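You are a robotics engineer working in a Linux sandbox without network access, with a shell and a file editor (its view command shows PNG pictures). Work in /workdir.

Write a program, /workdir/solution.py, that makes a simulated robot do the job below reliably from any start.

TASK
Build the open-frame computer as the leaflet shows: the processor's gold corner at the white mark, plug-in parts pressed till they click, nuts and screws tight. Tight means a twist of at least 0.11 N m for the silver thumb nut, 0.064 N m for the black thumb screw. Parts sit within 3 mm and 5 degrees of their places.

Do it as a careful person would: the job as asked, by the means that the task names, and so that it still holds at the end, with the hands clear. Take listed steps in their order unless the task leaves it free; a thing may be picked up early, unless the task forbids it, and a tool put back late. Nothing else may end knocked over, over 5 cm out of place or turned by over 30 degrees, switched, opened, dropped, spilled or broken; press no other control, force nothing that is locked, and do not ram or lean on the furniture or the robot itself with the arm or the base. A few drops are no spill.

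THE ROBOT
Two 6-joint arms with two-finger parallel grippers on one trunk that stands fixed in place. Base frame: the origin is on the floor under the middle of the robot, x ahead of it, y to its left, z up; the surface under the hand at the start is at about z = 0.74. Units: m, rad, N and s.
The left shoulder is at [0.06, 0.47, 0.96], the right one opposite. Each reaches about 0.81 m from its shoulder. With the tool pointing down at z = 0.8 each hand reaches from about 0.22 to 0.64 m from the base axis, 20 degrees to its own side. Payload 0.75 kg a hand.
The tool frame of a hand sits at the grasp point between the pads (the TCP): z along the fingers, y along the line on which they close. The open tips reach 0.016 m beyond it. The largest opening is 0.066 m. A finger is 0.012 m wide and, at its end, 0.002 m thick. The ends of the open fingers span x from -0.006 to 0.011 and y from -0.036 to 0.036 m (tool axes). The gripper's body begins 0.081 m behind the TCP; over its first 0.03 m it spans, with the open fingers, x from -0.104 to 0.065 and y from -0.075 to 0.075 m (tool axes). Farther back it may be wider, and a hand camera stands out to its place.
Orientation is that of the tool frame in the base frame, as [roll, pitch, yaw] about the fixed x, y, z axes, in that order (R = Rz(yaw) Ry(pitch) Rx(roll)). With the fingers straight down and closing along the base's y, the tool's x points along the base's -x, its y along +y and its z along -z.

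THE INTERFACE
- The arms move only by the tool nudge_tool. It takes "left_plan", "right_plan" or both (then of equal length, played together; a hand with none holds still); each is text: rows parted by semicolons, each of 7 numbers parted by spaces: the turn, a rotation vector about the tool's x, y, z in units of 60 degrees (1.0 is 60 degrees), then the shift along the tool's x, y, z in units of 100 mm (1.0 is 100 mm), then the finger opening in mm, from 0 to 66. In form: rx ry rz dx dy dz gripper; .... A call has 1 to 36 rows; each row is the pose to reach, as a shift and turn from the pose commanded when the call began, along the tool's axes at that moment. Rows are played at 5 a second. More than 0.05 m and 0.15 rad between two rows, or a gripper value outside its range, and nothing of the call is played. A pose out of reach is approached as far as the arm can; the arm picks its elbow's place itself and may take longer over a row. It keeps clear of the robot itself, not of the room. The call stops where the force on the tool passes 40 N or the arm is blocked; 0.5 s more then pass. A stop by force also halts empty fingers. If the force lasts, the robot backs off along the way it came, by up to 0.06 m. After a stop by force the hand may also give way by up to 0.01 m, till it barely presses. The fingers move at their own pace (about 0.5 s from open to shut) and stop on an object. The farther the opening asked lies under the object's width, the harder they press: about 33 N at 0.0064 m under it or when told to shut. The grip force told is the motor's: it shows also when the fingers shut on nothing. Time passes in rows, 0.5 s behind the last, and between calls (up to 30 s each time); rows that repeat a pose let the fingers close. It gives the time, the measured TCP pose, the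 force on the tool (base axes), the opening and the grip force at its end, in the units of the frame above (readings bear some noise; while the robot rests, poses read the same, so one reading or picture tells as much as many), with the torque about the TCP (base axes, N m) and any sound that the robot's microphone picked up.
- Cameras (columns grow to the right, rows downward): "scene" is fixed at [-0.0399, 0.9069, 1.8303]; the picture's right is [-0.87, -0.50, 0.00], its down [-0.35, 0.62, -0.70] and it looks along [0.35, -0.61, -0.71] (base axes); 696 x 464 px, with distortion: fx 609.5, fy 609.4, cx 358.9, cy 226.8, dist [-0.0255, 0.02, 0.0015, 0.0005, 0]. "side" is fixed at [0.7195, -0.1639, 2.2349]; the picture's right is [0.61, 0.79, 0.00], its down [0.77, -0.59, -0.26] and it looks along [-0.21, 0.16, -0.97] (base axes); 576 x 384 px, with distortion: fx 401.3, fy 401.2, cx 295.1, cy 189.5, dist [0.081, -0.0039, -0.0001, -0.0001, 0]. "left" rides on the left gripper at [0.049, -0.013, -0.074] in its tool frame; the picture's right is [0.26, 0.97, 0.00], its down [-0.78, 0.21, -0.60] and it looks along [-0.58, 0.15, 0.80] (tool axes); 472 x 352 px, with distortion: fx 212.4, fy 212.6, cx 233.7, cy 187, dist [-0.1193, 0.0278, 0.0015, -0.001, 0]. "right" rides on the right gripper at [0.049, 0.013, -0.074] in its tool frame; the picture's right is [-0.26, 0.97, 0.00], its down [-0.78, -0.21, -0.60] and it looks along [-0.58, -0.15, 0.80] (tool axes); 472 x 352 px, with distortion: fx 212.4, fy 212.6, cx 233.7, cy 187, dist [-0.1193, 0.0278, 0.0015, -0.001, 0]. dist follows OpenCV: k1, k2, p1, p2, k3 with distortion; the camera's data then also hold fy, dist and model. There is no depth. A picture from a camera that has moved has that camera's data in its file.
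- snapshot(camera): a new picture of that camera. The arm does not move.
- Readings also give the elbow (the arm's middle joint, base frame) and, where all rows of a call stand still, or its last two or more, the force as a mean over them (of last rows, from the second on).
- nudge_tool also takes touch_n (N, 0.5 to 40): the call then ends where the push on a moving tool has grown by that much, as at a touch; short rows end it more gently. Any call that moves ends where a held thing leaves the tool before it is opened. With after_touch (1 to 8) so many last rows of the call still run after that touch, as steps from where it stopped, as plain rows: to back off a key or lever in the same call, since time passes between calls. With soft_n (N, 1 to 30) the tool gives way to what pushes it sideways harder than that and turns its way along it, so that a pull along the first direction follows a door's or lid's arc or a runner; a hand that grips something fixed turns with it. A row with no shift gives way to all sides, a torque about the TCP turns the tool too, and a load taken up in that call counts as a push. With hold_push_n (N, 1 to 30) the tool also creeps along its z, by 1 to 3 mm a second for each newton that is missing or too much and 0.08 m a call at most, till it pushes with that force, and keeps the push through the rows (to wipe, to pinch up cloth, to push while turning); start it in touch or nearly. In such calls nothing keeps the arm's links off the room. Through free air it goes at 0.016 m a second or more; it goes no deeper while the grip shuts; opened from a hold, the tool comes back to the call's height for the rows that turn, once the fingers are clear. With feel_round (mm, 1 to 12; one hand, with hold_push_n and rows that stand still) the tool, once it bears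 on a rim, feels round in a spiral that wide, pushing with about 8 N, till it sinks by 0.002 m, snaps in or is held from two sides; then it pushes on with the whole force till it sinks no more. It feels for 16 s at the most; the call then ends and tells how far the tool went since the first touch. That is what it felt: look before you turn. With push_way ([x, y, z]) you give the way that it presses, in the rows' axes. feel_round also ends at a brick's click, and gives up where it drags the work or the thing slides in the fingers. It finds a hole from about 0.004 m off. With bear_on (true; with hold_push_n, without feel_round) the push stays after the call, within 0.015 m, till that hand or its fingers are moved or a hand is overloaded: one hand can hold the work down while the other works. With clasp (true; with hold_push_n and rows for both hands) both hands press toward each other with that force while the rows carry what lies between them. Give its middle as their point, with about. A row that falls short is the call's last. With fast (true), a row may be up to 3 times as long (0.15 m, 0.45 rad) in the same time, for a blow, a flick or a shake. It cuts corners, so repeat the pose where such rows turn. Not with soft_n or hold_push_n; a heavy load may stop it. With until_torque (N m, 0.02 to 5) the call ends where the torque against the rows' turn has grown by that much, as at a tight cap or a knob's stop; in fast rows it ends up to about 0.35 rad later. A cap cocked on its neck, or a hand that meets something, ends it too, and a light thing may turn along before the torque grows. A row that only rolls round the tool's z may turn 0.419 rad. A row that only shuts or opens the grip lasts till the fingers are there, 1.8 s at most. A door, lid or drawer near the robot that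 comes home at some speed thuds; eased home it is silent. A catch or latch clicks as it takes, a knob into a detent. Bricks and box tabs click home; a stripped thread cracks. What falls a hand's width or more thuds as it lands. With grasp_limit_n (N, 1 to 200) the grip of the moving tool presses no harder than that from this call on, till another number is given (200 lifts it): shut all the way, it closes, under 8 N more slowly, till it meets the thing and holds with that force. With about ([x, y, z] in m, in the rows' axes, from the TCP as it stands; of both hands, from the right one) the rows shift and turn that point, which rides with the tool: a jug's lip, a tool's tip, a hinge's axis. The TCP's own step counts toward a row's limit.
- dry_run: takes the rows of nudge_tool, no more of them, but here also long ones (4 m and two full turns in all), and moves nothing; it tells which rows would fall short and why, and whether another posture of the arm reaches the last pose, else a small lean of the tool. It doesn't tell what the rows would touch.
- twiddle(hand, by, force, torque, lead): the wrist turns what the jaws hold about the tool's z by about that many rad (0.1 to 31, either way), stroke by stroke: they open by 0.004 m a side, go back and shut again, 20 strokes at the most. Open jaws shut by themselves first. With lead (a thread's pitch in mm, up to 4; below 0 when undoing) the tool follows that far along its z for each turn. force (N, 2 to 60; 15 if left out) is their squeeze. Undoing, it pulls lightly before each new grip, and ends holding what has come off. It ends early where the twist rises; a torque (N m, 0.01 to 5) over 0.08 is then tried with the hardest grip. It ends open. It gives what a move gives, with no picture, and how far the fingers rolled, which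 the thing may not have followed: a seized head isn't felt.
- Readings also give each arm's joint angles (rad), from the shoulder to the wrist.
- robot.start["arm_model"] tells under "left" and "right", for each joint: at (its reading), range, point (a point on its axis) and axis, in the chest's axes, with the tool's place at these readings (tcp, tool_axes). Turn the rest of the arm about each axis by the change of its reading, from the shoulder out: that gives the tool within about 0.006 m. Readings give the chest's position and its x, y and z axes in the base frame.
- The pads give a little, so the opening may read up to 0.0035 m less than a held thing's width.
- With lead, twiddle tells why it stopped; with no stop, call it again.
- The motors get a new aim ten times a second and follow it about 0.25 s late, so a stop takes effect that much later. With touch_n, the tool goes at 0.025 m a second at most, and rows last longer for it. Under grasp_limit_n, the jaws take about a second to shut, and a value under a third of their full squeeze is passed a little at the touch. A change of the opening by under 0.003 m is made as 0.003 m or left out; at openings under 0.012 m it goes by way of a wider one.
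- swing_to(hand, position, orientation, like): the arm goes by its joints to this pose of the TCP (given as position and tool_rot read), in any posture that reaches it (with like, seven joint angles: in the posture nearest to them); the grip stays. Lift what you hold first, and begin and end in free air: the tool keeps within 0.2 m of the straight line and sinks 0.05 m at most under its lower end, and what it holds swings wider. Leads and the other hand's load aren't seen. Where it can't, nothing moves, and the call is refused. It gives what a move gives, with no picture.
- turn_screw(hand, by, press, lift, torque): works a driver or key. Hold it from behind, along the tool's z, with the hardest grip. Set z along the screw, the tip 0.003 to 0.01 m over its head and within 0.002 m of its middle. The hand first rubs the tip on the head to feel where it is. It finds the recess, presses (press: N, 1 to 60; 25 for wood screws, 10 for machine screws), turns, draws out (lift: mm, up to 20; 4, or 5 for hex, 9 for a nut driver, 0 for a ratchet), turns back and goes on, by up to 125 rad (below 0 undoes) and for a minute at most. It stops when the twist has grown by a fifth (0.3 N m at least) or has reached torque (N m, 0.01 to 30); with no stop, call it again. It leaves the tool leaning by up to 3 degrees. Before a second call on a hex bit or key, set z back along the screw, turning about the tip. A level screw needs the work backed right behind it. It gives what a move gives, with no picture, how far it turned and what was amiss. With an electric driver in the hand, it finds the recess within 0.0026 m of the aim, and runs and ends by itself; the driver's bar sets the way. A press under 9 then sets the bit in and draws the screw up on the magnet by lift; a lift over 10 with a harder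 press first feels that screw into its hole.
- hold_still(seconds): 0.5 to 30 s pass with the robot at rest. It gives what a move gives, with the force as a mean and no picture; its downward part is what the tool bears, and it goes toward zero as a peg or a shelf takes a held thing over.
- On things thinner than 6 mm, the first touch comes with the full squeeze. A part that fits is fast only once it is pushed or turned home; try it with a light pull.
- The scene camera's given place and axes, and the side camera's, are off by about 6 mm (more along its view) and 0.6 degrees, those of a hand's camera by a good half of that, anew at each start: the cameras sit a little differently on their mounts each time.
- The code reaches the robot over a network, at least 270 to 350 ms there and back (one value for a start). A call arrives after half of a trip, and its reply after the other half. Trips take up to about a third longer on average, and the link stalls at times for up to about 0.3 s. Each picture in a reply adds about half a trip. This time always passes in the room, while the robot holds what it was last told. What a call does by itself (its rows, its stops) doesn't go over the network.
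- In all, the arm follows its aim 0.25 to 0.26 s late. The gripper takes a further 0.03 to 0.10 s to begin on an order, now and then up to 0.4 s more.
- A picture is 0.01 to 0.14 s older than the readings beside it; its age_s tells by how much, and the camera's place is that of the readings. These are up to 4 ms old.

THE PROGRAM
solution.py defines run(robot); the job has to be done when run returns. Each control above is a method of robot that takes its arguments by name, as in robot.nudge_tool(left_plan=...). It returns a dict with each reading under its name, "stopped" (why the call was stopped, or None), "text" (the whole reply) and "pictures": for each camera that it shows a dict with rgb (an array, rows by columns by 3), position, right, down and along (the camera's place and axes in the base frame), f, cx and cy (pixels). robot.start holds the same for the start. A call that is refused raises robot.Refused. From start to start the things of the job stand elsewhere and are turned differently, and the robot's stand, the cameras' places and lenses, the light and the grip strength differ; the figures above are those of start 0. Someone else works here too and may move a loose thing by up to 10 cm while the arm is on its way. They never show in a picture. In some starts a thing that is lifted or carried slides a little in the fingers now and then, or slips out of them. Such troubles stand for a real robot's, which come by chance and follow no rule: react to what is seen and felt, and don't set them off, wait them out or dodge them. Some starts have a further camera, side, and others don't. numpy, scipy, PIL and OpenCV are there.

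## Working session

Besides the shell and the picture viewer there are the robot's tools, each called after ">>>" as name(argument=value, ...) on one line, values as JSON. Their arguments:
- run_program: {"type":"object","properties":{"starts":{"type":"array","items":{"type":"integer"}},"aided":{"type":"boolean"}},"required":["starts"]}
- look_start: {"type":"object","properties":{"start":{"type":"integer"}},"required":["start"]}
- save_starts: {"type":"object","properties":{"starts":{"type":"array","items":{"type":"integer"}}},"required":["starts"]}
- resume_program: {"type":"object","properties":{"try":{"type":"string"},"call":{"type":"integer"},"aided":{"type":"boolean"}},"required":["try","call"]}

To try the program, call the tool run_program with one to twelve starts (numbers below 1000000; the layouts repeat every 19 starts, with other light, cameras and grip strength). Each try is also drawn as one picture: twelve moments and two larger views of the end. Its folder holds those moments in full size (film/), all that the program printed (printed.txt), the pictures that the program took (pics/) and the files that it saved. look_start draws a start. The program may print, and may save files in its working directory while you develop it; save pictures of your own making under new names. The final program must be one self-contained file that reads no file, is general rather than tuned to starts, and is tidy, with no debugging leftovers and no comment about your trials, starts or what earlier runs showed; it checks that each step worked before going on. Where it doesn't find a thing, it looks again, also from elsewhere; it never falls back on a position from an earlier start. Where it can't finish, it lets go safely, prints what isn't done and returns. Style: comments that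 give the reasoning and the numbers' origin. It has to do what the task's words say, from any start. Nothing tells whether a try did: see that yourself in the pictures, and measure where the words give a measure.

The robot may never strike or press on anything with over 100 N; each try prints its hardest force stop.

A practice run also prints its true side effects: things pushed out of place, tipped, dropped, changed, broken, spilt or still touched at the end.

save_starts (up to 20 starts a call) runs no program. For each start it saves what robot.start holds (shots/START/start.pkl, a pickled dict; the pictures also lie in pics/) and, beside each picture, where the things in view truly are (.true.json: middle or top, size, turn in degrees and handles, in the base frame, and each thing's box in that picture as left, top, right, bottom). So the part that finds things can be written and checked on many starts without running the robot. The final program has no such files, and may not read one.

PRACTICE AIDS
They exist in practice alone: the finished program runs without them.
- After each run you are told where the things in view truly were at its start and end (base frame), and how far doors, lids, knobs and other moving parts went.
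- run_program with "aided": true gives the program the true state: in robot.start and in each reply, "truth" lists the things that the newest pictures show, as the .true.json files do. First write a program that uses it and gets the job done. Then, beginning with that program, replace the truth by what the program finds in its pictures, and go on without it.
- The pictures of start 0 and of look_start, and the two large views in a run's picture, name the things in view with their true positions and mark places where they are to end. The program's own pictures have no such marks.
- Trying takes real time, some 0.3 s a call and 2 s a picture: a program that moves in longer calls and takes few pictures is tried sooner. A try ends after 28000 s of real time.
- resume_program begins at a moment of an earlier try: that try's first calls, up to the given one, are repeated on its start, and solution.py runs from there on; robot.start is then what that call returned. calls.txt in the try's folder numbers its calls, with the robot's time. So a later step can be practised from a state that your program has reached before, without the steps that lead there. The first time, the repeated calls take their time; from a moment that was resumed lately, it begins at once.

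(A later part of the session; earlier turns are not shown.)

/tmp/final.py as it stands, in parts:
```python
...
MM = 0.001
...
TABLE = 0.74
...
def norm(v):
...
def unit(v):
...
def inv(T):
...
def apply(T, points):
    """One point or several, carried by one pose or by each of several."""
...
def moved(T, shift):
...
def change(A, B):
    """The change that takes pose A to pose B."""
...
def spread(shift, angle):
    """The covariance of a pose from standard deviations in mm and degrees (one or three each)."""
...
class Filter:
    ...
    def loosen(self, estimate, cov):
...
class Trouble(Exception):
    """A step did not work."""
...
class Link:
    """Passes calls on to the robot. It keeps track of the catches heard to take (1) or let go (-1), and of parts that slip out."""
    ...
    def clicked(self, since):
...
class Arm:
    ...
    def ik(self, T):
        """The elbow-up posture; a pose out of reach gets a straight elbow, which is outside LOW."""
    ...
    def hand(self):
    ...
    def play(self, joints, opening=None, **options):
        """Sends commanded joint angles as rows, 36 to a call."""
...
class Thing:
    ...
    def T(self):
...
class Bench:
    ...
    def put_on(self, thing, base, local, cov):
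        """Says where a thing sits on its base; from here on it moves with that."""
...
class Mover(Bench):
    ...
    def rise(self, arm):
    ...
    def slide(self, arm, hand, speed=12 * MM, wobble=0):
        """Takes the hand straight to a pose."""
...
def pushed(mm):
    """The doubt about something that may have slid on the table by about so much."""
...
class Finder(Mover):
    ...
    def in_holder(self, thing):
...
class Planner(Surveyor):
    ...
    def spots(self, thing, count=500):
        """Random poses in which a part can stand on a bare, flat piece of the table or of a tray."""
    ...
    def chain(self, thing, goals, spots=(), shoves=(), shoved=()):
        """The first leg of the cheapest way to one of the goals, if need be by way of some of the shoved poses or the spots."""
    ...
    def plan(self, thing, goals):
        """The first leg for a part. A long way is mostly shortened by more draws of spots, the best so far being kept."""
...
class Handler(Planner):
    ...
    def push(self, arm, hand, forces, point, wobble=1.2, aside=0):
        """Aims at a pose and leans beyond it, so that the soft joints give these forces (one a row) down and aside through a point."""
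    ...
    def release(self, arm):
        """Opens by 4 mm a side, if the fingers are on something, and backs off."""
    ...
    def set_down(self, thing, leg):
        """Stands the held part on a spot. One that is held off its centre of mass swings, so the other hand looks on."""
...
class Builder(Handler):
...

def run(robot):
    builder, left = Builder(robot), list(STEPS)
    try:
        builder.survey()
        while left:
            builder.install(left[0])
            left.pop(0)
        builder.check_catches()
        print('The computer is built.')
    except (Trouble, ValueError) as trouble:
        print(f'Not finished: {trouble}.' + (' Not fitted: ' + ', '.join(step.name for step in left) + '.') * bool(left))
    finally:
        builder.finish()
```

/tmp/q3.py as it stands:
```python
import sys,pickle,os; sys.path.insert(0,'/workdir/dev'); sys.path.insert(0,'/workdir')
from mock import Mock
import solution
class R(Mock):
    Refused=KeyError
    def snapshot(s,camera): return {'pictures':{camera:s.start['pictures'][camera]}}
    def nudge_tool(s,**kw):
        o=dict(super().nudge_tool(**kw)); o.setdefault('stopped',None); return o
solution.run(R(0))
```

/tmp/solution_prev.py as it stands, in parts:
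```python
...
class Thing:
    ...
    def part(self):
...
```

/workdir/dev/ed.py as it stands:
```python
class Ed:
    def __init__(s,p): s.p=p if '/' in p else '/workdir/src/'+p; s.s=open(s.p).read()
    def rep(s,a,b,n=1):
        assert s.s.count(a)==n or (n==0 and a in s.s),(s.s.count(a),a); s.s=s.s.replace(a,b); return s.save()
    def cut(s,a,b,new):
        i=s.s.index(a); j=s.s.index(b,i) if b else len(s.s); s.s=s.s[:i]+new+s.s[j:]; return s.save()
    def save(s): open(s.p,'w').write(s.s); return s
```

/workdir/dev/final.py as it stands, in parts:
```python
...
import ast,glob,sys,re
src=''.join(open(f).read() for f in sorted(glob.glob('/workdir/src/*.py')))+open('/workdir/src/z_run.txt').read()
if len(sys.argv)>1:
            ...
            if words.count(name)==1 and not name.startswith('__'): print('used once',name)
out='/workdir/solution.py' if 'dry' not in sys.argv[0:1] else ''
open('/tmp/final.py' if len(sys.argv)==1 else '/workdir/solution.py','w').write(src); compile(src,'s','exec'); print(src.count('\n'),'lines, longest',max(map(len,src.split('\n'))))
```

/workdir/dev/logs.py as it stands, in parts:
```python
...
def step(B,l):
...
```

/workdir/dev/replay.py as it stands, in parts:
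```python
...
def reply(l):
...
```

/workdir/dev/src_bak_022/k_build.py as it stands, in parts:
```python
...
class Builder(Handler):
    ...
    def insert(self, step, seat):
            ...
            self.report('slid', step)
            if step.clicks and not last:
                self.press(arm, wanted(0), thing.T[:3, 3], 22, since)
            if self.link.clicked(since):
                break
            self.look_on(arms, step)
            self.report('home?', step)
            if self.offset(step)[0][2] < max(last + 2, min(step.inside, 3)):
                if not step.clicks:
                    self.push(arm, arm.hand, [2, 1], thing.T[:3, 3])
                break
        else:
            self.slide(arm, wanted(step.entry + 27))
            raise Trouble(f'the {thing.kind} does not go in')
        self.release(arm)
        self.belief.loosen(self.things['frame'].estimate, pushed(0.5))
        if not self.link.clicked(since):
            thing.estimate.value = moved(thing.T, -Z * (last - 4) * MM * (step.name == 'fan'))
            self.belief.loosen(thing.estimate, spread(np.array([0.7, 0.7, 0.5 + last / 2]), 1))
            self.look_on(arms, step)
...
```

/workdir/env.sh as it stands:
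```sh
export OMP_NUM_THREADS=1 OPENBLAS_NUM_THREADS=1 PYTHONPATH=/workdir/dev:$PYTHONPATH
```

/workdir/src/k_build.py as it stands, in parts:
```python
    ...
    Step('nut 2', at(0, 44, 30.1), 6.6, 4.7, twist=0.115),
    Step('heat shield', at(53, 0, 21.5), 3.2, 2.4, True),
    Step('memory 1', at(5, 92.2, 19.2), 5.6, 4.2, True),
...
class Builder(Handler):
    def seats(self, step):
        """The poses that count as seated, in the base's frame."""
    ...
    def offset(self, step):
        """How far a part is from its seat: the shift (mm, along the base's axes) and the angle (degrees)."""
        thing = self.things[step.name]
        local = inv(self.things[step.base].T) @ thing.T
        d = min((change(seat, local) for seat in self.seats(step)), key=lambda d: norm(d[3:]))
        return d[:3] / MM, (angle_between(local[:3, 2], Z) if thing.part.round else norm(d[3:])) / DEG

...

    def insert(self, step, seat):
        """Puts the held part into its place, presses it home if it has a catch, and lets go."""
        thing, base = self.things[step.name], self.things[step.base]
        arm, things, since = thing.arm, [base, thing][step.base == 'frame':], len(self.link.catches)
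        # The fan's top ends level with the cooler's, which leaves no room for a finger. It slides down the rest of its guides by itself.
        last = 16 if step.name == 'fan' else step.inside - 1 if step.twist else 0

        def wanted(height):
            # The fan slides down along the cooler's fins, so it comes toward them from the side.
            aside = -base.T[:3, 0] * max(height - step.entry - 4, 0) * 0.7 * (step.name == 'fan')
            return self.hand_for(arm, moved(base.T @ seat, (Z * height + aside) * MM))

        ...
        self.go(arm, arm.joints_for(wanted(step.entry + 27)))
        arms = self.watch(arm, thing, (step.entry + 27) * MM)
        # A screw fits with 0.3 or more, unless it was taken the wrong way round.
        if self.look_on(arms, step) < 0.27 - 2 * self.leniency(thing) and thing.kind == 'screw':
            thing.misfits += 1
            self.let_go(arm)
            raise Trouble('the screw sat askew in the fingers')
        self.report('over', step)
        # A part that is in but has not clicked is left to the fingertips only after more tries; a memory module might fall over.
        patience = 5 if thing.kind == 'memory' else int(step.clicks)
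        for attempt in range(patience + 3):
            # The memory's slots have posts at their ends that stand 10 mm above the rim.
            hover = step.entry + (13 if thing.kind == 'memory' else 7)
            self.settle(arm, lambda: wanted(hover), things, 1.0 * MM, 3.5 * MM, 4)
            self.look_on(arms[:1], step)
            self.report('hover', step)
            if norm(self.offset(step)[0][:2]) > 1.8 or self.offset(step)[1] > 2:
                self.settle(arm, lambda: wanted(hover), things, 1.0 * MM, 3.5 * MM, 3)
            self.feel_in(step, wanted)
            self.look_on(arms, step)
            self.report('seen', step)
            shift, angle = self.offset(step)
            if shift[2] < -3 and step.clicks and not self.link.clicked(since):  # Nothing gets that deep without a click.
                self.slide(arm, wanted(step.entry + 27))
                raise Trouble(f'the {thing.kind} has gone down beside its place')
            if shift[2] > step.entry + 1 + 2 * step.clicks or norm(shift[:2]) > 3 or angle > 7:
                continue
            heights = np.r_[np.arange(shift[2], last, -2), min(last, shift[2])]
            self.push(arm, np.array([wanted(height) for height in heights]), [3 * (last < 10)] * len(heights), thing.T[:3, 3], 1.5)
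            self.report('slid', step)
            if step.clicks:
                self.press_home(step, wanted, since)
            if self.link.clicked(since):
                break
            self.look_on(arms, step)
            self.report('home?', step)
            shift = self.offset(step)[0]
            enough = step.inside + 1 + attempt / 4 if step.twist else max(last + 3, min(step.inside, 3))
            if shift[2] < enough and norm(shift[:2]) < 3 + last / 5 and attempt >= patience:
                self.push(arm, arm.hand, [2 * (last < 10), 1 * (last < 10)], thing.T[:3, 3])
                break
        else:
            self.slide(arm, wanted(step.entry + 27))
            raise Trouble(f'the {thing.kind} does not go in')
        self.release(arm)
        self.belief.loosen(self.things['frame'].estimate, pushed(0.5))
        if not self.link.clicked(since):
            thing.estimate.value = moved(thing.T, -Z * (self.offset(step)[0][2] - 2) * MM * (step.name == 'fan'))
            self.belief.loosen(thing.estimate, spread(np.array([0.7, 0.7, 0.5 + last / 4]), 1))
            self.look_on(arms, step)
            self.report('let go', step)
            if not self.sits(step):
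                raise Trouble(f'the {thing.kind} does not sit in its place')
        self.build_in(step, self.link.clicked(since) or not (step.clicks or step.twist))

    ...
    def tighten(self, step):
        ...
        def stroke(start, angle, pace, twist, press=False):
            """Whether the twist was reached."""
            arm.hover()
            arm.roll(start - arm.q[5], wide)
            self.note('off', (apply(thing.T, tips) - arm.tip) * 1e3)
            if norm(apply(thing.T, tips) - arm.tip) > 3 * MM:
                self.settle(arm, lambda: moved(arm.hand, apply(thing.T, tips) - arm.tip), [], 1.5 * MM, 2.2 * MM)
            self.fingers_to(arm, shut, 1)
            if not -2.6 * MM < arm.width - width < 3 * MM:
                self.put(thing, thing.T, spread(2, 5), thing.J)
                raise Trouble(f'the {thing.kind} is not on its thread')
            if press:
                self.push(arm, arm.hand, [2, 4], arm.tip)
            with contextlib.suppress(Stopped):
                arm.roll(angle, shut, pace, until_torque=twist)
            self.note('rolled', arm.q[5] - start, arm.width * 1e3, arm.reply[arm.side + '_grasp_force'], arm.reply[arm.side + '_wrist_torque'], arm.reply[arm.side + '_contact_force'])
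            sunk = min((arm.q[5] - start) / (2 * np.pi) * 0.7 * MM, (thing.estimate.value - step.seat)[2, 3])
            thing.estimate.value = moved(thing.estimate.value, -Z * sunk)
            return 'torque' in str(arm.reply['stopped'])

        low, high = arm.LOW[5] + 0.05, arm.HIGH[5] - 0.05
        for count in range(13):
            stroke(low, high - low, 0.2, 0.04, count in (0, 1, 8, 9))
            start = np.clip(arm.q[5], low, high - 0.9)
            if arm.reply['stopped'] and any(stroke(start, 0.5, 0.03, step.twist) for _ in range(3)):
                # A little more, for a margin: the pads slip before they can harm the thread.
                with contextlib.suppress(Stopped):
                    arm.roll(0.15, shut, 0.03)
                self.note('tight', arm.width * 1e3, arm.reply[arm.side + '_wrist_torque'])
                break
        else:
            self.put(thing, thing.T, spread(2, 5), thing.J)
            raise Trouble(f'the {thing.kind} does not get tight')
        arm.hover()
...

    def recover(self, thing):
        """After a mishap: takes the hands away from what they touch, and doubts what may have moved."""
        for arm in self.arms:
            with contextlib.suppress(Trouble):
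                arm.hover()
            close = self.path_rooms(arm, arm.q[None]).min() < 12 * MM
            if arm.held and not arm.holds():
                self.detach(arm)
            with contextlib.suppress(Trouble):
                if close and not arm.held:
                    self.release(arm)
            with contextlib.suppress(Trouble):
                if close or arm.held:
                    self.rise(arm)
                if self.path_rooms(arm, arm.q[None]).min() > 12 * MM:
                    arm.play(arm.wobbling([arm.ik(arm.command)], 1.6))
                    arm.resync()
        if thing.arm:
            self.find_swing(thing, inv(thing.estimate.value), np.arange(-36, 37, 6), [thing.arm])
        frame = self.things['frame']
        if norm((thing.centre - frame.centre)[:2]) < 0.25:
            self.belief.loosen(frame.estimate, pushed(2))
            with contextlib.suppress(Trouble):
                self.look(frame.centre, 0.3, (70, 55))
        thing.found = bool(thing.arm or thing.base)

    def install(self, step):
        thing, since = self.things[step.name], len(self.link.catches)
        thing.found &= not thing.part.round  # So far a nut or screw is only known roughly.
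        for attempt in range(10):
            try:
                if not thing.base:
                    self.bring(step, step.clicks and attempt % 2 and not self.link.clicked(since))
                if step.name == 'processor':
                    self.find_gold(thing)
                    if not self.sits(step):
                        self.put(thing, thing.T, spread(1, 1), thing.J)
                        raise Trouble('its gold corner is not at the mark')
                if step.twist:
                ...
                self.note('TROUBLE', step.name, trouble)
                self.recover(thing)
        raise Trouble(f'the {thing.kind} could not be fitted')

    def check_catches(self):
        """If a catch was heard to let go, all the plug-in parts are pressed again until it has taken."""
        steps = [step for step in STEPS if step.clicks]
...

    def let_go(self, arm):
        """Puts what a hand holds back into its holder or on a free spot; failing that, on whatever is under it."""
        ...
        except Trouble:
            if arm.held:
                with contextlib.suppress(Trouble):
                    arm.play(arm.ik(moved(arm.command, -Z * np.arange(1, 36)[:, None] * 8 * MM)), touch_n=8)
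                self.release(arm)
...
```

View /tmp/a.png

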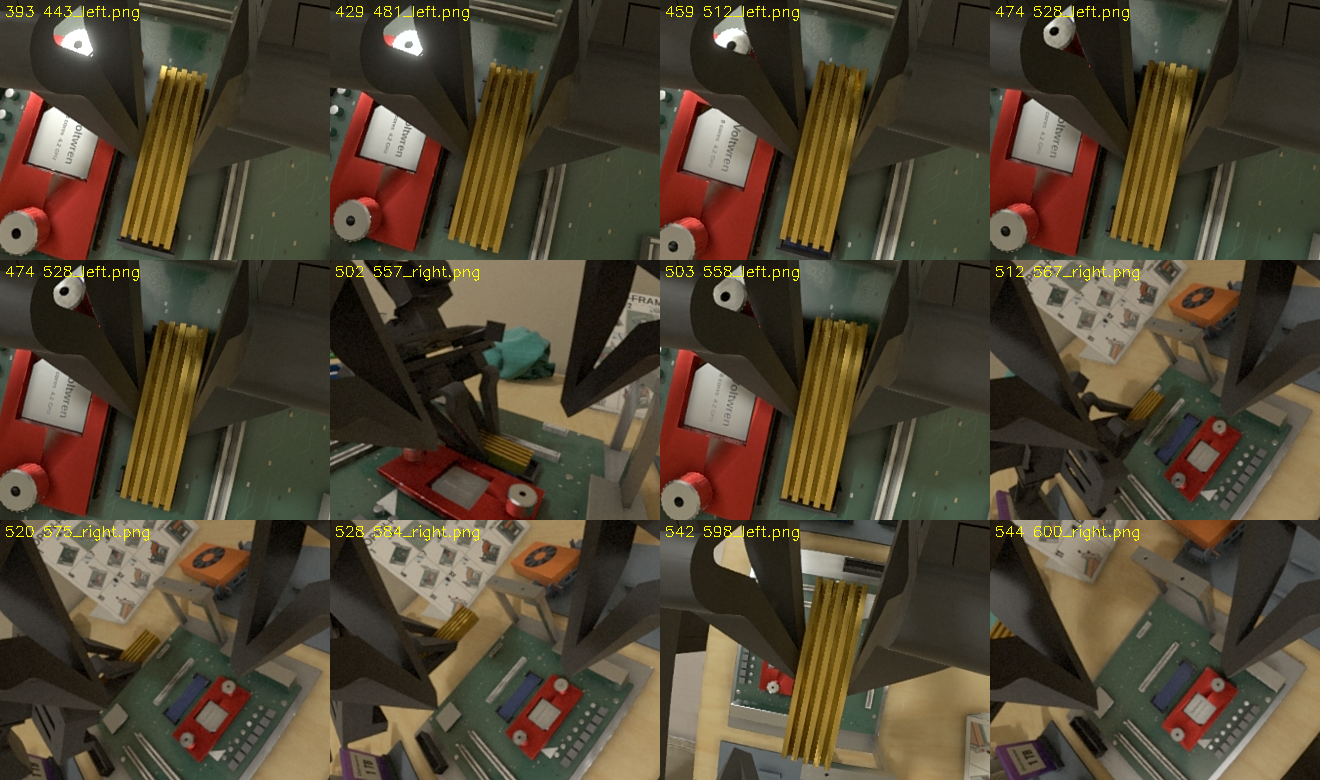

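```bash
cd /workdir; . ./env.sh; cd dev; grep -n "class Thing" -A14 ../src/g_bench.py; grep -n "def rise" -A16 ../src/h_moves.py; grep -n "def roll" -A14 ../src/f_arm.py; grep -n "def moved" -A6 ../src/a_geom.py; sed -n '/^PARTS/,/^$/p' ../src/c_parts.py | grep -n "'fan'\|'disk'\|'processor'\|'socket\|'nut'" | cut -c1-170
```

```text
7:class Thing:
8-    """Its estimate is a pose in the tool frame while an arm holds it, on its base once it is built in, else in the base frame."""
9-
10-    def __init__(self, name, belief):
11-        self.name, self.kind, self.estimate = name, name.rstrip(' 12'), belief.new(np.eye(4), 0)
12-        self.part, self.found, self.arm, self.base = PARTS[self.kind], False, None, None
13-        self.tried = []  # the poses from which a hand has reached for it
14-        self.spots = []  # where it was last planned to be set down on its way
15-        self.misfits = 0  # how often it has not been seen where it should be
16-
17-    @property
18-    def T(self):
19-        return (self.arm.hand if self.arm else self.base.T if self.base else np.eye(4)) @ self.estimate.value
20-
21-    @property
158:    def rise(self, arm):
159-        self.follow(arm, self.through(self.rising(arm, arm.q)[:3]), 10 * MM)
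160-
161-    def park(self, arm):
162-        """Folds an arm up over its own end of the bench."""
163-        goal = np.array([0.0, -0.55, 1.9, 0.0, 1.5, 0.0])
164-        if travel(arm.q, goal) > 0.1:
165-            self.go(arm, goal)
166-
167-    def clear_for(self, arm, *places):
168-        """Takes the other arm away if it is near these places."""
169-        other = self.other(arm)
170-        if not other.held and min(norm((other.hand[:3, 3] - place)[:2]) for place in places) < 0.33:
171-            self.park(other)
172-
173-    def note(self, *words):
174-        pass
177:    def roll(self, angle, opening, step=0.41, **options):
178-        """Brings the fingers to an opening, then turns the wrist alone, by up to step in a row."""
179-        self.opening = opening
180-        turns = np.linspace(0, angle, int(abs(angle) / step) + 2)[:, None] * Z
181-        self.send(turns, 0 * turns, **options)
182-
183-    def send(self, turns, shifts, **options):
184-        rows = np.c_[turns / (60 * DEG), shifts / 0.1, [round(self.opening / MM, 2)] * len(turns)]
185-        plan = '; '.join(' '.join(f'{number:.6f}' for number in row) for row in rows)
186-        self.take(self.link.call('nudge_tool', **{self.side + '_plan': plan}, **options))
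187-        self.command = self.command @ pose(turn(turns[-1]), shifts[-1])
188-        stopped = self.reply['stopped'] or self.reply.get(self.side + ' hand out of reach, approached as far as the arm can')
189-        if stopped:  # Then the robot holds the arm where it is.
190-            self.command = self.fk(self.q - self.sag(self.q))
191-            raise Stopped(stopped)
89:def moved(T, shift):
90-    return pose(T[..., :3, :3], T[..., :3, 3] + shift)
91-
92-
93-def turned(T, w, centre):
94-    """The pose after a turn about a point."""
95-    return pose(turn(w), centre) @ moved(T, -np.asarray(centre))
4:    'processor': Part(PROCESSOR, 0.03, grips=pinch((0, 0, 3), X, 34.2, beyond=0) + pinch((0, 0, 3), Y, 34.2, beyond=0)),
5:    'socket frame': Part(SOCKET_FRAME, 0.03, grips=pinch((0, 0, 3), X, 54, beyond=4) + pinch((0, 0, 1.4), X, 54, beyond=0, price=1),
7:    'nut': Part(NUT, 0.02, stands=(Z, -X), centre=(0, 0, 8), grips=round_grips(8.8, 17.4, 4, 14), round=True),
14:    'fan': Part(FAN, 0.08, (Z, X, -X), (Z, Y, -Z, -Y), likes=QUARTER_TURNS[1:],
27:    'disk': Part(DISK, 0.06, (Z, Y), (), grips=pinch((0, 0, 82), Y, 7, beyond=12), likes=HALF_TURN)}
```

```bash
cd /workdir; . ./env.sh; cd dev; cat > /tmp/e1.py <<'EOF'
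from ed import Ed
e=Ed('k_build.py')
e.rep('''        """How far a part is from its seat: the shift (mm, along the base's axes) and the angle (degrees)."""''',
      '''        """How far a part is from its seat, or from where it is aimed: the shift (mm, along the base's axes) and the angle (degrees)."""''')
e.rep("""        local = inv(self.things[step.base].T) @ thing.T
        d = min((change(seat, local) for seat in self.seats(step)), key=lambda d: norm(d[3:]))
        return d[:3] / MM,""","""        local = moved(inv(self.things[step.base].T) @ thing.T, -thing.aim * bool(thing.arm))
        d = min((change(seat, local) for seat in self.seats(step)), key=lambda d: norm(d[3:]))
        return d[:3] / MM,""")
e.rep('''    def insert(self, step, seat):
''','''    def mend_aim(self, step, attempt):
        """Moves the aim for a plug-in part that has not clicked: the pictures may be off by a millimetre or two.

        One that has gone down beside its slot is aimed to the other side. One that stays on the rim is tried
        a little farther along, each way in turn, unless it is a memory module, which its slot's posts guide.
        """
        thing, shift = self.things[step.name], self.offset(step)[0]
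        across = unit((inv(self.things[step.base].T) @ thing.arm.hand)[:3, 1] * [1, 1, 0])
        aside, along = thing.aim @ across, 0
        if shift[2] < 0.5 and abs(shift @ across) > 1.8:
            aside = np.clip(aside - np.sign(shift @ across) * 1.2 * MM, -2.4 * MM, 2.4 * MM)
        elif thing.kind != 'memory':
            along = (0, 1.5, -1.5, 0)[attempt] * MM
        thing.aim = (across * aside + np.cross(Z, across) * along) * step.clicks

    def insert(self, step, seat):
''')
e.rep("moved(base.T @ seat, (Z * height + aside) * MM))","moved(base.T @ moved(seat, thing.aim), (Z * height + aside) * MM))")
e.rep("""        # A part that is in but has not clicked is left to the fingertips only after more tries; a memory module might fall over.
        patience = 5 if thing.kind == 'memory' else int(step.clicks)
        for attempt in range(patience + 3):
""","""        # A part that is in but has not clicked is left to the fingertips after a second try. A memory module is not: it would fall over.
        tries, patience = (5, np.inf) if thing.kind == 'memory' else (3 + step.clicks, step.clicks)
        for attempt in range(tries):
""")
e.rep("""                self.slide(arm, wanted(step.entry + 27))
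                raise Trouble(f'the {thing.kind} has gone down beside its place')
            if shift[2] > step.entry + 1 + 2 * step.clicks or norm(shift[:2]) > 3 or angle > 7:
                continue
""","""                self.mend_aim(step, 0)
                self.slide(arm, wanted(step.entry + 27))
                raise Trouble(f'the {thing.kind} has gone down beside its place')
            if shift[2] > step.entry + 1 + 2 * step.clicks or norm(shift[:2]) > 3 or angle > 7:
                self.mend_aim(step, attempt)
                continue
""")
e.rep("""                self.push(arm, arm.hand, [2 * (last < 10), 1 * (last < 10)], thing.T[:3, 3])
                break
""","""                self.push(arm, arm.hand, [2 * (last < 10), 1 * (last < 10)], thing.T[:3, 3])
                break
            self.mend_aim(step, attempt)
""")
e.rep("""        self.release(arm)
        self.belief.loosen(self.things['frame'].estimate, pushed(0.5))
        if not self.link.clicked(since):
""","""        self.release(arm)
        thing.turns = 0
        self.belief.loosen(self.things['frame'].estimate, pushed(0.5))
        if not self.link.clicked(since):
""")
e.rep("""            sunk = min((arm.q[5] - start) / (2 * np.pi) * 0.7 * MM, (thing.estimate.value - step.seat)[2, 3])
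            thing.estimate.value = moved(thing.estimate.value, -Z * sunk)
""","""            turns = (arm.q[5] - start) / (2 * np.pi)
            thing.turns += turns
            thing.estimate.value = moved(thing.estimate.value, -Z * min(turns * 0.7 * MM, (thing.estimate.value - step.seat)[2, 3]))
""")
e.rep("""        low, high = arm.LOW[5] + 0.05, arm.HIGH[5] - 0.05
        for count in range(13):
            stroke(low, high - low, 0.2, 0.04, count in (0, 1, 8, 9))
            start = np.clip(arm.q[5], low, high - 0.9)
            if arm.reply['stopped'] and any(stroke(start, 0.5, 0.03, step.twist) for _ in range(3)):
                # A little more""","""        low, high, binds = arm.LOW[5] + 0.05, arm.HIGH[5] - 0.05, False
        for count in range(16):
            stroke(low, high - low, 0.2, 0.2 if binds and thing.turns < 5 else 0.04, count in (0, 1, 8, 9))
            start = np.clip(arm.q[5], low, high - 0.9)
            if arm.reply['stopped'] and any(stroke(start, 0.5, 0.03, step.twist) for _ in range(3)):
                if thing.turns < 5:  # It cannot be down yet: a leaning hand binds on the head, and has to turn harder.
                    binds = True
                    continue
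                # A little more""")
e.rep("""            with contextlib.suppress(Trouble):
                if close or arm.held:
                    self.rise(arm)
                if self.path_rooms""","""            with contextlib.suppress(Trouble):
                if close or arm.held:
                    self.pull_out(arm)
                if self.path_rooms""")
e.rep('''    def recover(self, thing):
''','''    def pull_out(self, arm):
        """Raises a hand. If what it holds is caught in the frame, it lets go rather than drag the frame along."""
        try:
            self.rise(arm)
        except Stopped as stop:
            thing = arm.held
            if not thing or 'passed its limit' not in str(stop) or apply(thing.T, thing.part.cloud)[:, 2].min() > TABLE + 45 * MM:
                raise
            self.release(arm)

    def recover(self, thing):
''')
e.rep("""                self.recover(thing)
        raise""","""                self.recover(thing)
                if thing.arm and attempt % 3 == 2:  # Pressing slides a part up between the pads, so it needs a fresh grip.
                    with contextlib.suppress(Trouble):
                        self.put_back(thing)
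        raise""")
e.cut("    def let_go(self, arm):","            if arm.held:\n                with contextlib.suppress(Trouble):\n                    arm.play(arm.ik(moved(arm.command, -Z",'''    def put_back(self, thing):
        """Puts a held part on a free spot or into its holder; 6 mm higher, if the fingertips reach below it."""
        goals = self.spots(thing, 100) if thing.part.stands else self.in_holder(thing)[0][None]
        if not self.chain(thing, goals).arm:
            goals = moved(goals, Z * 6 * MM)
        self.set_down(thing, self.plan(thing, goals))

    def let_go(self, arm):
        """Puts back what a hand holds; failing that, sets it on whatever is under it."""
        try:
            self.put_back(arm.held)
        except Trouble:
''')
EOF
python3 /tmp/e1.py
```

```text
(no output)
```

```bash
cd /workdir; . ./env.sh; cd dev; cat > /tmp/e1.py <<'EOF'
from ed import Ed
Ed('g_bench.py').rep("""        self.misfits = 0  # how often it has not been seen where it should be
""","""        self.misfits = 0  # how often it has not been seen where it should be
        self.aim = np.zeros(3)  # how far off its seat it is aimed, after misses
        self.turns = 0  # how often it has been turned round on its thread
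""")
e=Ed('k_build.py')
e.rep("arm.HIGH[5] - 0.05, False","arm.HIGH[5] - 0.05, 0")
e.rep("low, high, binds =","low, high, binding =")
e.rep("0.2 if binds and thing.turns < 5 else 0.04","0.04 + binding")
e.rep("stroke(start, 0.5, 0.03, step.twist) for","stroke(start, 0.5, 0.03, step.twist + binding) for")
e.rep("""It cannot be down yet: a leaning hand binds on the head, and has to turn harder.
                    binds = True
""","""It cannot be down yet: a leaning hand binds on the head, and that adds to the twist felt.
                    binding = min(binding + 0.06, 0.24)
""")
e.rep("""        thing, shift = self.things[step.name], self.offset(step)[0]
        across = unit((inv(""","""        if not step.clicks:
            return
        thing, shift = self.things[step.name], self.offset(step)[0]
        across = unit((inv(""")
e.rep("thing.aim = (across * aside + np.cross(Z, across) * along) * step.clicks","thing.aim = across * aside + np.cross(Z, across) * along")
EOF
python3 /tmp/e1.py; python3 final.py
cat > dry2.py <<'EOF'
from dry import *
class Bad(Dry):
    n=0
    def feel_in(s,step,wanted):
        s.n+=1; th=s.things[step.name]; s.slide(th.arm,S.moved(wanted(-1.5 if s.n<3 else 4),S.Y*(.0025 if s.n<3 else 0))); print('   aim',np.round(th.aim*1e3,1),np.round(s.offset(step)[0],1))
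    def press(s,arm,hand,point,most,clicks):
        if s.n>s.need: s.link.catches.append(1)
    def press_home(s,step,wanted,since): s.press(0,0,0,0,0)
    def insert(s,step,seat):
        try: super().insert(step,seat)
        except S.Trouble:
            th=s.things[step.name]
            if step.name=='heat shield' and s.n<6: th.estimate.value=S.moved(th.estimate.value,-S.Z*.008); s.sunk=True
            raise
    def find_swing(s,thing,grip,angles,arms): thing.estimate.value=S.inv(grip)
    def put_back(s,thing): print('   put back'); super().put_back(thing); print('   at',np.round(thing.centre,3))
for name,need in ((sys.argv[1],int(sys.argv[2])),):
    B=Bad(6); B.need=need
    for st in S.STEPS:
        if st.name==name: B.install(st); print('done',name); break
        B.put_on(B.things[st.name],B.things[st.base],st.seat,S.spread(1,1))
EOF
(timeout 150 python3 -u dry2.py "memory 1" 15 2>&1 | cut -c1-130 | tail -32; timeout 60 python3 -u dry.py 4 nut,screw,disk,fan | cut -c1-100 | tail -8) > /tmp/o1 & timeout 170 python3 -u dry2.py "heat shield" 4 2>&1 | cut -c1-130 | tail -22; wait; cat /tmp/o1; for d in ../runs/037_start2*; do echo $(basename $d) $(stat -c %y $d/solution.py $d/pics/000_left.png $d/calls.txt $d/film.png | cut -c12-19); done
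```

```text
used once run
2940 lines, longest 140
   0 LEG heat shield left 1.7073286 True [-0.01  0.39 -0.92] [-0.   -0.38 -0.92] [ 0.41 -0.01  0.76] [-0. -0.  1.] True 
   aim [0. 0. 0.] [-0.   2.5 -1.5]
   aim [-0.  0.  0.] [-0.   2.5 -1.5]
   71 LEG heat shield left 2.8416657 True [-0.   -0.38 -0.92] [-0.   -0.38 -0.92] [ 0.41 -0.01  0.76] [-0. -0.  1.] True 
   aim [-0.  0.  0.] [-0.  0.  4.]
   aim [-0.  0.  0.] [0. 0. 4.]
heat shield: the heat shield does not click; trying again
   138 TROUBLE heat shield the heat shield does not click
   178 LEG heat shield right 2.156508 True [ 0.    0.13 -0.99] [ 0.    0.13 -0.99] [ 0.41 -0.01  0.76] [-0. -0.  1.] True 
   aim [-0.  0.  0.] [-0. -0.  4.]
done heat shield
   0 LEG memory 1 left 0.55076677 True [-0.13 -0.02 -0.99] [ 0.13 -0.   -0.99] [0.36 0.08 0.76] [-0. -0.  1.] True 
   aim [0. 0. 0.] [-0.   2.5 -1.5]
   aim [ 0.  0. -0.] [-0.   2.5 -1.5]
   aim [ 0.  0. -0.] [0. 0. 4.]
   aim [ 0.  0. -0.] [0. 0. 4.]
   aim [ 0.  0. -0.] [0. 0. 4.]
memory 1: the memory does not go in; trying again
   61 TROUBLE memory 1 the memory does not go in
   73 LEG memory 1 left 0.29098815 True [ 0.13 -0.   -0.99] [ 0.13 -0.   -0.99] [0.36 0.08 0.76] [-0. -0.  1.] True 
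   aim [ 0.  0. -0.] [0. 0. 4.]
   aim [ 0.  0. -0.] [0. 0. 4.]
   aim [ 0.  0. -0.] [0. 0. 4.]
   aim [ 0.  0. -0.] [0. 0. 4.]
   aim [ 0.  0. -0.] [0. 0. 4.]
memory 1: the memory does not go in; trying again
   120 TROUBLE memory 1 the memory does not go in
   132 LEG memory 1 left 0.29098815 True [ 0.13 -0.   -0.99] [ 0.13 -0.   -0.99] [0.36 0.08 0.76] [-0. -0.  1.] True 
   aim [ 0.  0. -0.] [0. 0. 4.]
   aim [ 0.  0. -0.] [0. 0. 4.]
   aim [ 0.  0. -0.] [0. 0. 4.]
   aim [ 0.  0. -0.] [0. 0. 4.]
   aim [ 0.  0. -0.] [0. 0. 4.]
memory 1: the memory does not go in; trying again
   178 TROUBLE memory 1 the memory does not go in
   put back
   at [0.37 0.28 0.77]
   208 LEG memory 1 left 1.6414759 True [ 0.26 -0.   -0.97] [ 0.26 -0.   -0.97] [0.36 0.08 0.76] [0. 0. 1.] True 
   aim [ 0.  0. -0.] [0. 0. 4.]
done memory 1
  cpu 3.8 screw 1
   550 LEG screw 2 right 9.005783 False [-0.13 -0.22 -0.97] [-0.26 -0.04 -0.97] [ 0.35 -0.36  0.75] 
   582 LEG screw 2 right 2.2332282 True [-0.38 -0.06 -0.92] [ 0.01  0.92 -0.38] [ 0.51 -0.13  0.86] 
   632 twist right [-0. -0. -1.] [ 0.01 -0.01  0.01] [ 0.64  0.86  0.77 -0.    1.51 -0.93]
  cpu 22.8 screw 2
   743 LEG disk left 0.47211802 True [ 0.13  0.01 -0.99] [ 0.13  0.   -0.99] [0.47 0.15 0.75] [0. 0.
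  cpu 0.7 disk
sim 780 calls 270 pics 104
037_start251 04:48:23 00:00:00 00:00:00 00:00:00
037_start252 04:47:17 00:00:00 00:00:00 00:00:00
037_start253 04:48:20 00:00:00 00:00:00 00:00:00
037_start254 04:47:51 00:00:00 00:00:00 00:00:00
037_start255 04:47:17 00:00:00 00:00:00 00:00:00
037_start256 04:47:50 00:00:00 00:00:00 00:00:00
037_start257 04:47:48 00:00:00 00:00:00 00:00:00
037_start258 04:48:19 00:00:00 00:00:00 00:00:00
037_start259 04:47:13 00:00:00 00:00:00 00:00:00
037_start260 04:48:24 00:00:00 00:00:00 00:00:00
037_start261 04:47:52 00:00:00 00:00:00 00:00:00
037_start262 04:47:17 00:00:00 00:00:00 00:00:00
```

```bash
cd /workdir; . ./env.sh; for b in 022 023 025 026 028 029 030 031 032 033 034 035 036; do n=$(ls -d runs/${b}_* 2>/dev/null | wc -l); echo -n "$b n=$n: "; for f in runs/${b}_*/log.txt; do grep TOOK $f 2>/dev/null | tail -1 | awk '{printf "%d/%d/%d ", $2, $(NF-2), $NF}'; done; echo; done; cd dev; sed -i 's/shift\[2\] < 0.5 and abs(shift @ across)/shift[2] < 1.2 and abs(shift @ across)/' ../src/k_build.py; sed -i 's/    def press_home(s,step,wanted,since): s.press(0,0,0,0,0)/    def press_home(s,step,wanted,since): s.press(0,0,0,0,0); s.slide(s.things[step.name].arm,S.moved(wanted(-1.5 if s.n<3 else 4),S.Y*(.0025 if s.n<3 else 0)))/' dry2.py; python3 final.py; timeout 60 python3 -u dry2.py "memory 1" 3 2>&1 | cut -c1-100 & timeout 100 python3 -u dry2.py "heat shield" 12 2>&1 | cut -c1-130 | tail -24; wait
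```

```text
022 n=12: 1006/468/1670 970/431/1620 2350/775/3640 1105/329/1790 1032/268/1550 1769/376/2660 772/324/1170 3350/2660/4360 795/267/1410 898/368/1450 1045/192/1630 1217/77/1900 
023 n=12: 840/318/1230 364/179/675 540/345/928 508/173/930 751/344/1250 595/344/1060 861/330/1400 629/346/1090 408/79/711 816/138/1280 608/60/975 393/130/717 
025 n=1: 
026 n=1: 
028 n=12: 3044/85/4960 2481/86/4070 2675/74/4260 2949/55/4740 3357/85/5440 2672/81/4560 555/271/1030 2923/80/4490 2195/187/3770 1804/132/2980 1437/104/2220 2512/65/4250 
029 n=6: 714/1170/163 759/1220/131 515/832/159 448/764/154 762/1260/111 1113/2470/1160 
030 n=12: 2540/4590/287 2334/4290/218 2413/4520/285 4211/7030/550 2828/4950/394 3280/5740/392 2578/4790/259 4559/7680/716 3406/6040/434 2677/4710/344 3719/6750/1150 1691/2660/391 
031 n=1: 
032 n=1: 
033 n=12: 339/904/133 931/1820/239 848/1650/151 776/1550/143 199/563/79 802/1730/152 674/1540/311 218/650/97 343/909/119 516/1330/386 884/1770/219 970/1820/217 
034 n=1: 
035 n=12: 2694/5130/378 2638/5210/366 3100/6350/323 3129/6070/370 2743/5400/302 2839/5580/504 2390/4910/296 2612/5490/328 2748/5710/392 2382/4840/634 3297/6500/603 3385/6330/590 
036 n=12: 964/1770/133 2671/4490/277 2685/4600/397 1367/2440/189 2535/4430/283 3177/5470/479 2413/4050/251 2431/4320/345 2830/4550/474 1499/2810/217 3091/5300/574 2147/3700/264 
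used once run
2940 lines, longest 140
   0 LEG memory 1 left 0.55076677 True [-0.13 -0.02 -0.99] [ 0.13 -0.   -0.99] [0.36 0.08 0.76] [-0.
   aim [0. 0. 0.] [-0.   2.5 -1.5]
   aim [ 0.  -1.2 -0. ] [-0.   2.5 -1.5]
   aim [ 0.  -2.4 -0. ] [0. 0. 4.]
   aim [ 0.  -2.4 -0. ] [0. 0. 4.]
done memory 1
   0 LEG heat shield left 1.7073286 True [-0.01  0.39 -0.92] [-0.   -0.38 -0.92] [ 0.41 -0.01  0.76] [-0. -0.  1.] True 
   aim [0. 0. 0.] [-0.   2.5 -1.5]
   aim [-0.  0.  0.] [-0.   2.5 -1.5]
   74 LEG heat shield left 2.8365796 True [-0.   -0.38 -0.92] [-0.   -0.38 -0.92] [ 0.41 -0.01  0.76] [-0. -0.  1.] True 
   aim [-0.  0.  0.] [-0.  0.  4.]
   aim [-0.  0.  0.] [0. 0. 4.]
   aim [-0.  -1.5  0. ] [0. 0. 4.]
   aim [0.  1.5 0. ] [0. 0. 4.]
heat shield: the heat shield does not go in; trying again
   131 TROUBLE heat shield the heat shield does not go in
   144 LEG heat shield left 0.89717954 True [-0.   -0.38 -0.92] [-0.   -0.38 -0.92] [ 0.41 -0.01  0.76] [-0. -0.  1.] True 
   aim [-0.  0.  0.] [-0.  0.  4.]
   aim [-0.  0.  0.] [0. 0. 4.]
   aim [-0.  -1.5  0. ] [0. 0. 4.]
   aim [-0.   1.5  0. ] [0. 0. 4.]
heat shield: the heat shield does not go in; trying again
   187 TROUBLE heat shield the heat shield does not go in
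   200 LEG heat shield left 0.89717954 True [-0.   -0.38 -0.92] [-0.   -0.38 -0.92] [ 0.41 -0.01  0.76] [-0. -0.  1.] True 
   aim [-0.  0.  0.] [-0.  0.  4.]
   aim [-0.  0.  0.] [0. 0. 4.]
   aim [-0.  -1.5  0. ] [0. 0. 4.]
done heat shield
```

```bash
cd /workdir; . ./env.sh; cd dev; cp /tmp/final.py solution_038_clean.py; rm -rf src_bak_038; cp -r ../src src_bak_038; python3 - <<'EOF'
import glob
src=''.join(open(f).read() for f in sorted(glob.glob('/workdir/src/*.py')))+open('/workdir/src/z_run.txt').read()
src=src.replace('def run(robot):','def run_job(robot):')+'''

import time


class OutOfTime(BaseException):
    pass


def run(robot):
    began, log, call, install, now = time.time(), open('log.txt', 'w'), Link.call, Builder.install, [0, 0]

    def guarded(link, control, **arguments):
        if time.time() - began > 4900:
            raise OutOfTime
        reply = call(link, control, **arguments)
        now[:] = now[0] + 1, reply.get('t', now[1])
        if reply.get('heard'):
            note(None, 'heard', reply['heard'])
        return reply

    def note(self, *words):
        print(now[0], round(now[1]), *[np.round(w, 2) if isinstance(w, (float, np.ndarray)) else w for w in words], file=log, flush=True)

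    def noted(self, step):
        note(None, 'STEP', step.name)
        install(self, step)
        note(None, 'TOOK', step.name, 'turns', float(self.things[step.name].turns), 'aim', self.things[step.name].aim / MM, time.time() - began)

    Link.call, Builder.note, Builder.install = guarded, note, noted
    try:
        run_job(robot)
    except OutOfTime:
        print('CUT OFF by the practice wall clock, job not finished')
'''
open('/workdir/solution.py','w').write(src)
EOF
cat > /tmp/q4.py <<'EOF'
exec(open('/tmp/q3.py').read().replace('solution.run(R(0))',''))
import types
def short(self): self.link.call('nudge_tool',left_plan='0 0 0 0 0 0 66'); self.note('x',1.234,[(.3,2)],solution.np.ones(3))
solution.Builder.survey=short; solution.Builder.install=lambda s,st: s.link.catches.append(1); solution.Builder.finish=lambda s:0
solution.run(R(0)); print(open('log.txt').read()[:200])
EOF
cd /tmp; timeout 60 python3 q4.py
```

```text
The computer is built.
1 1 x 1.23 [(0.3, 2)] [1. 1. 1.]
1 1 STEP processor
1 1 TOOK processor turns 0.0 aim [0. 0. 0.] 0.0
1 1 STEP socket frame
1 1 TOOK socket frame turns 0.0 aim [0. 0. 0.] 0.0
1 1 STEP nut 1
1 1 TOOK nut
```

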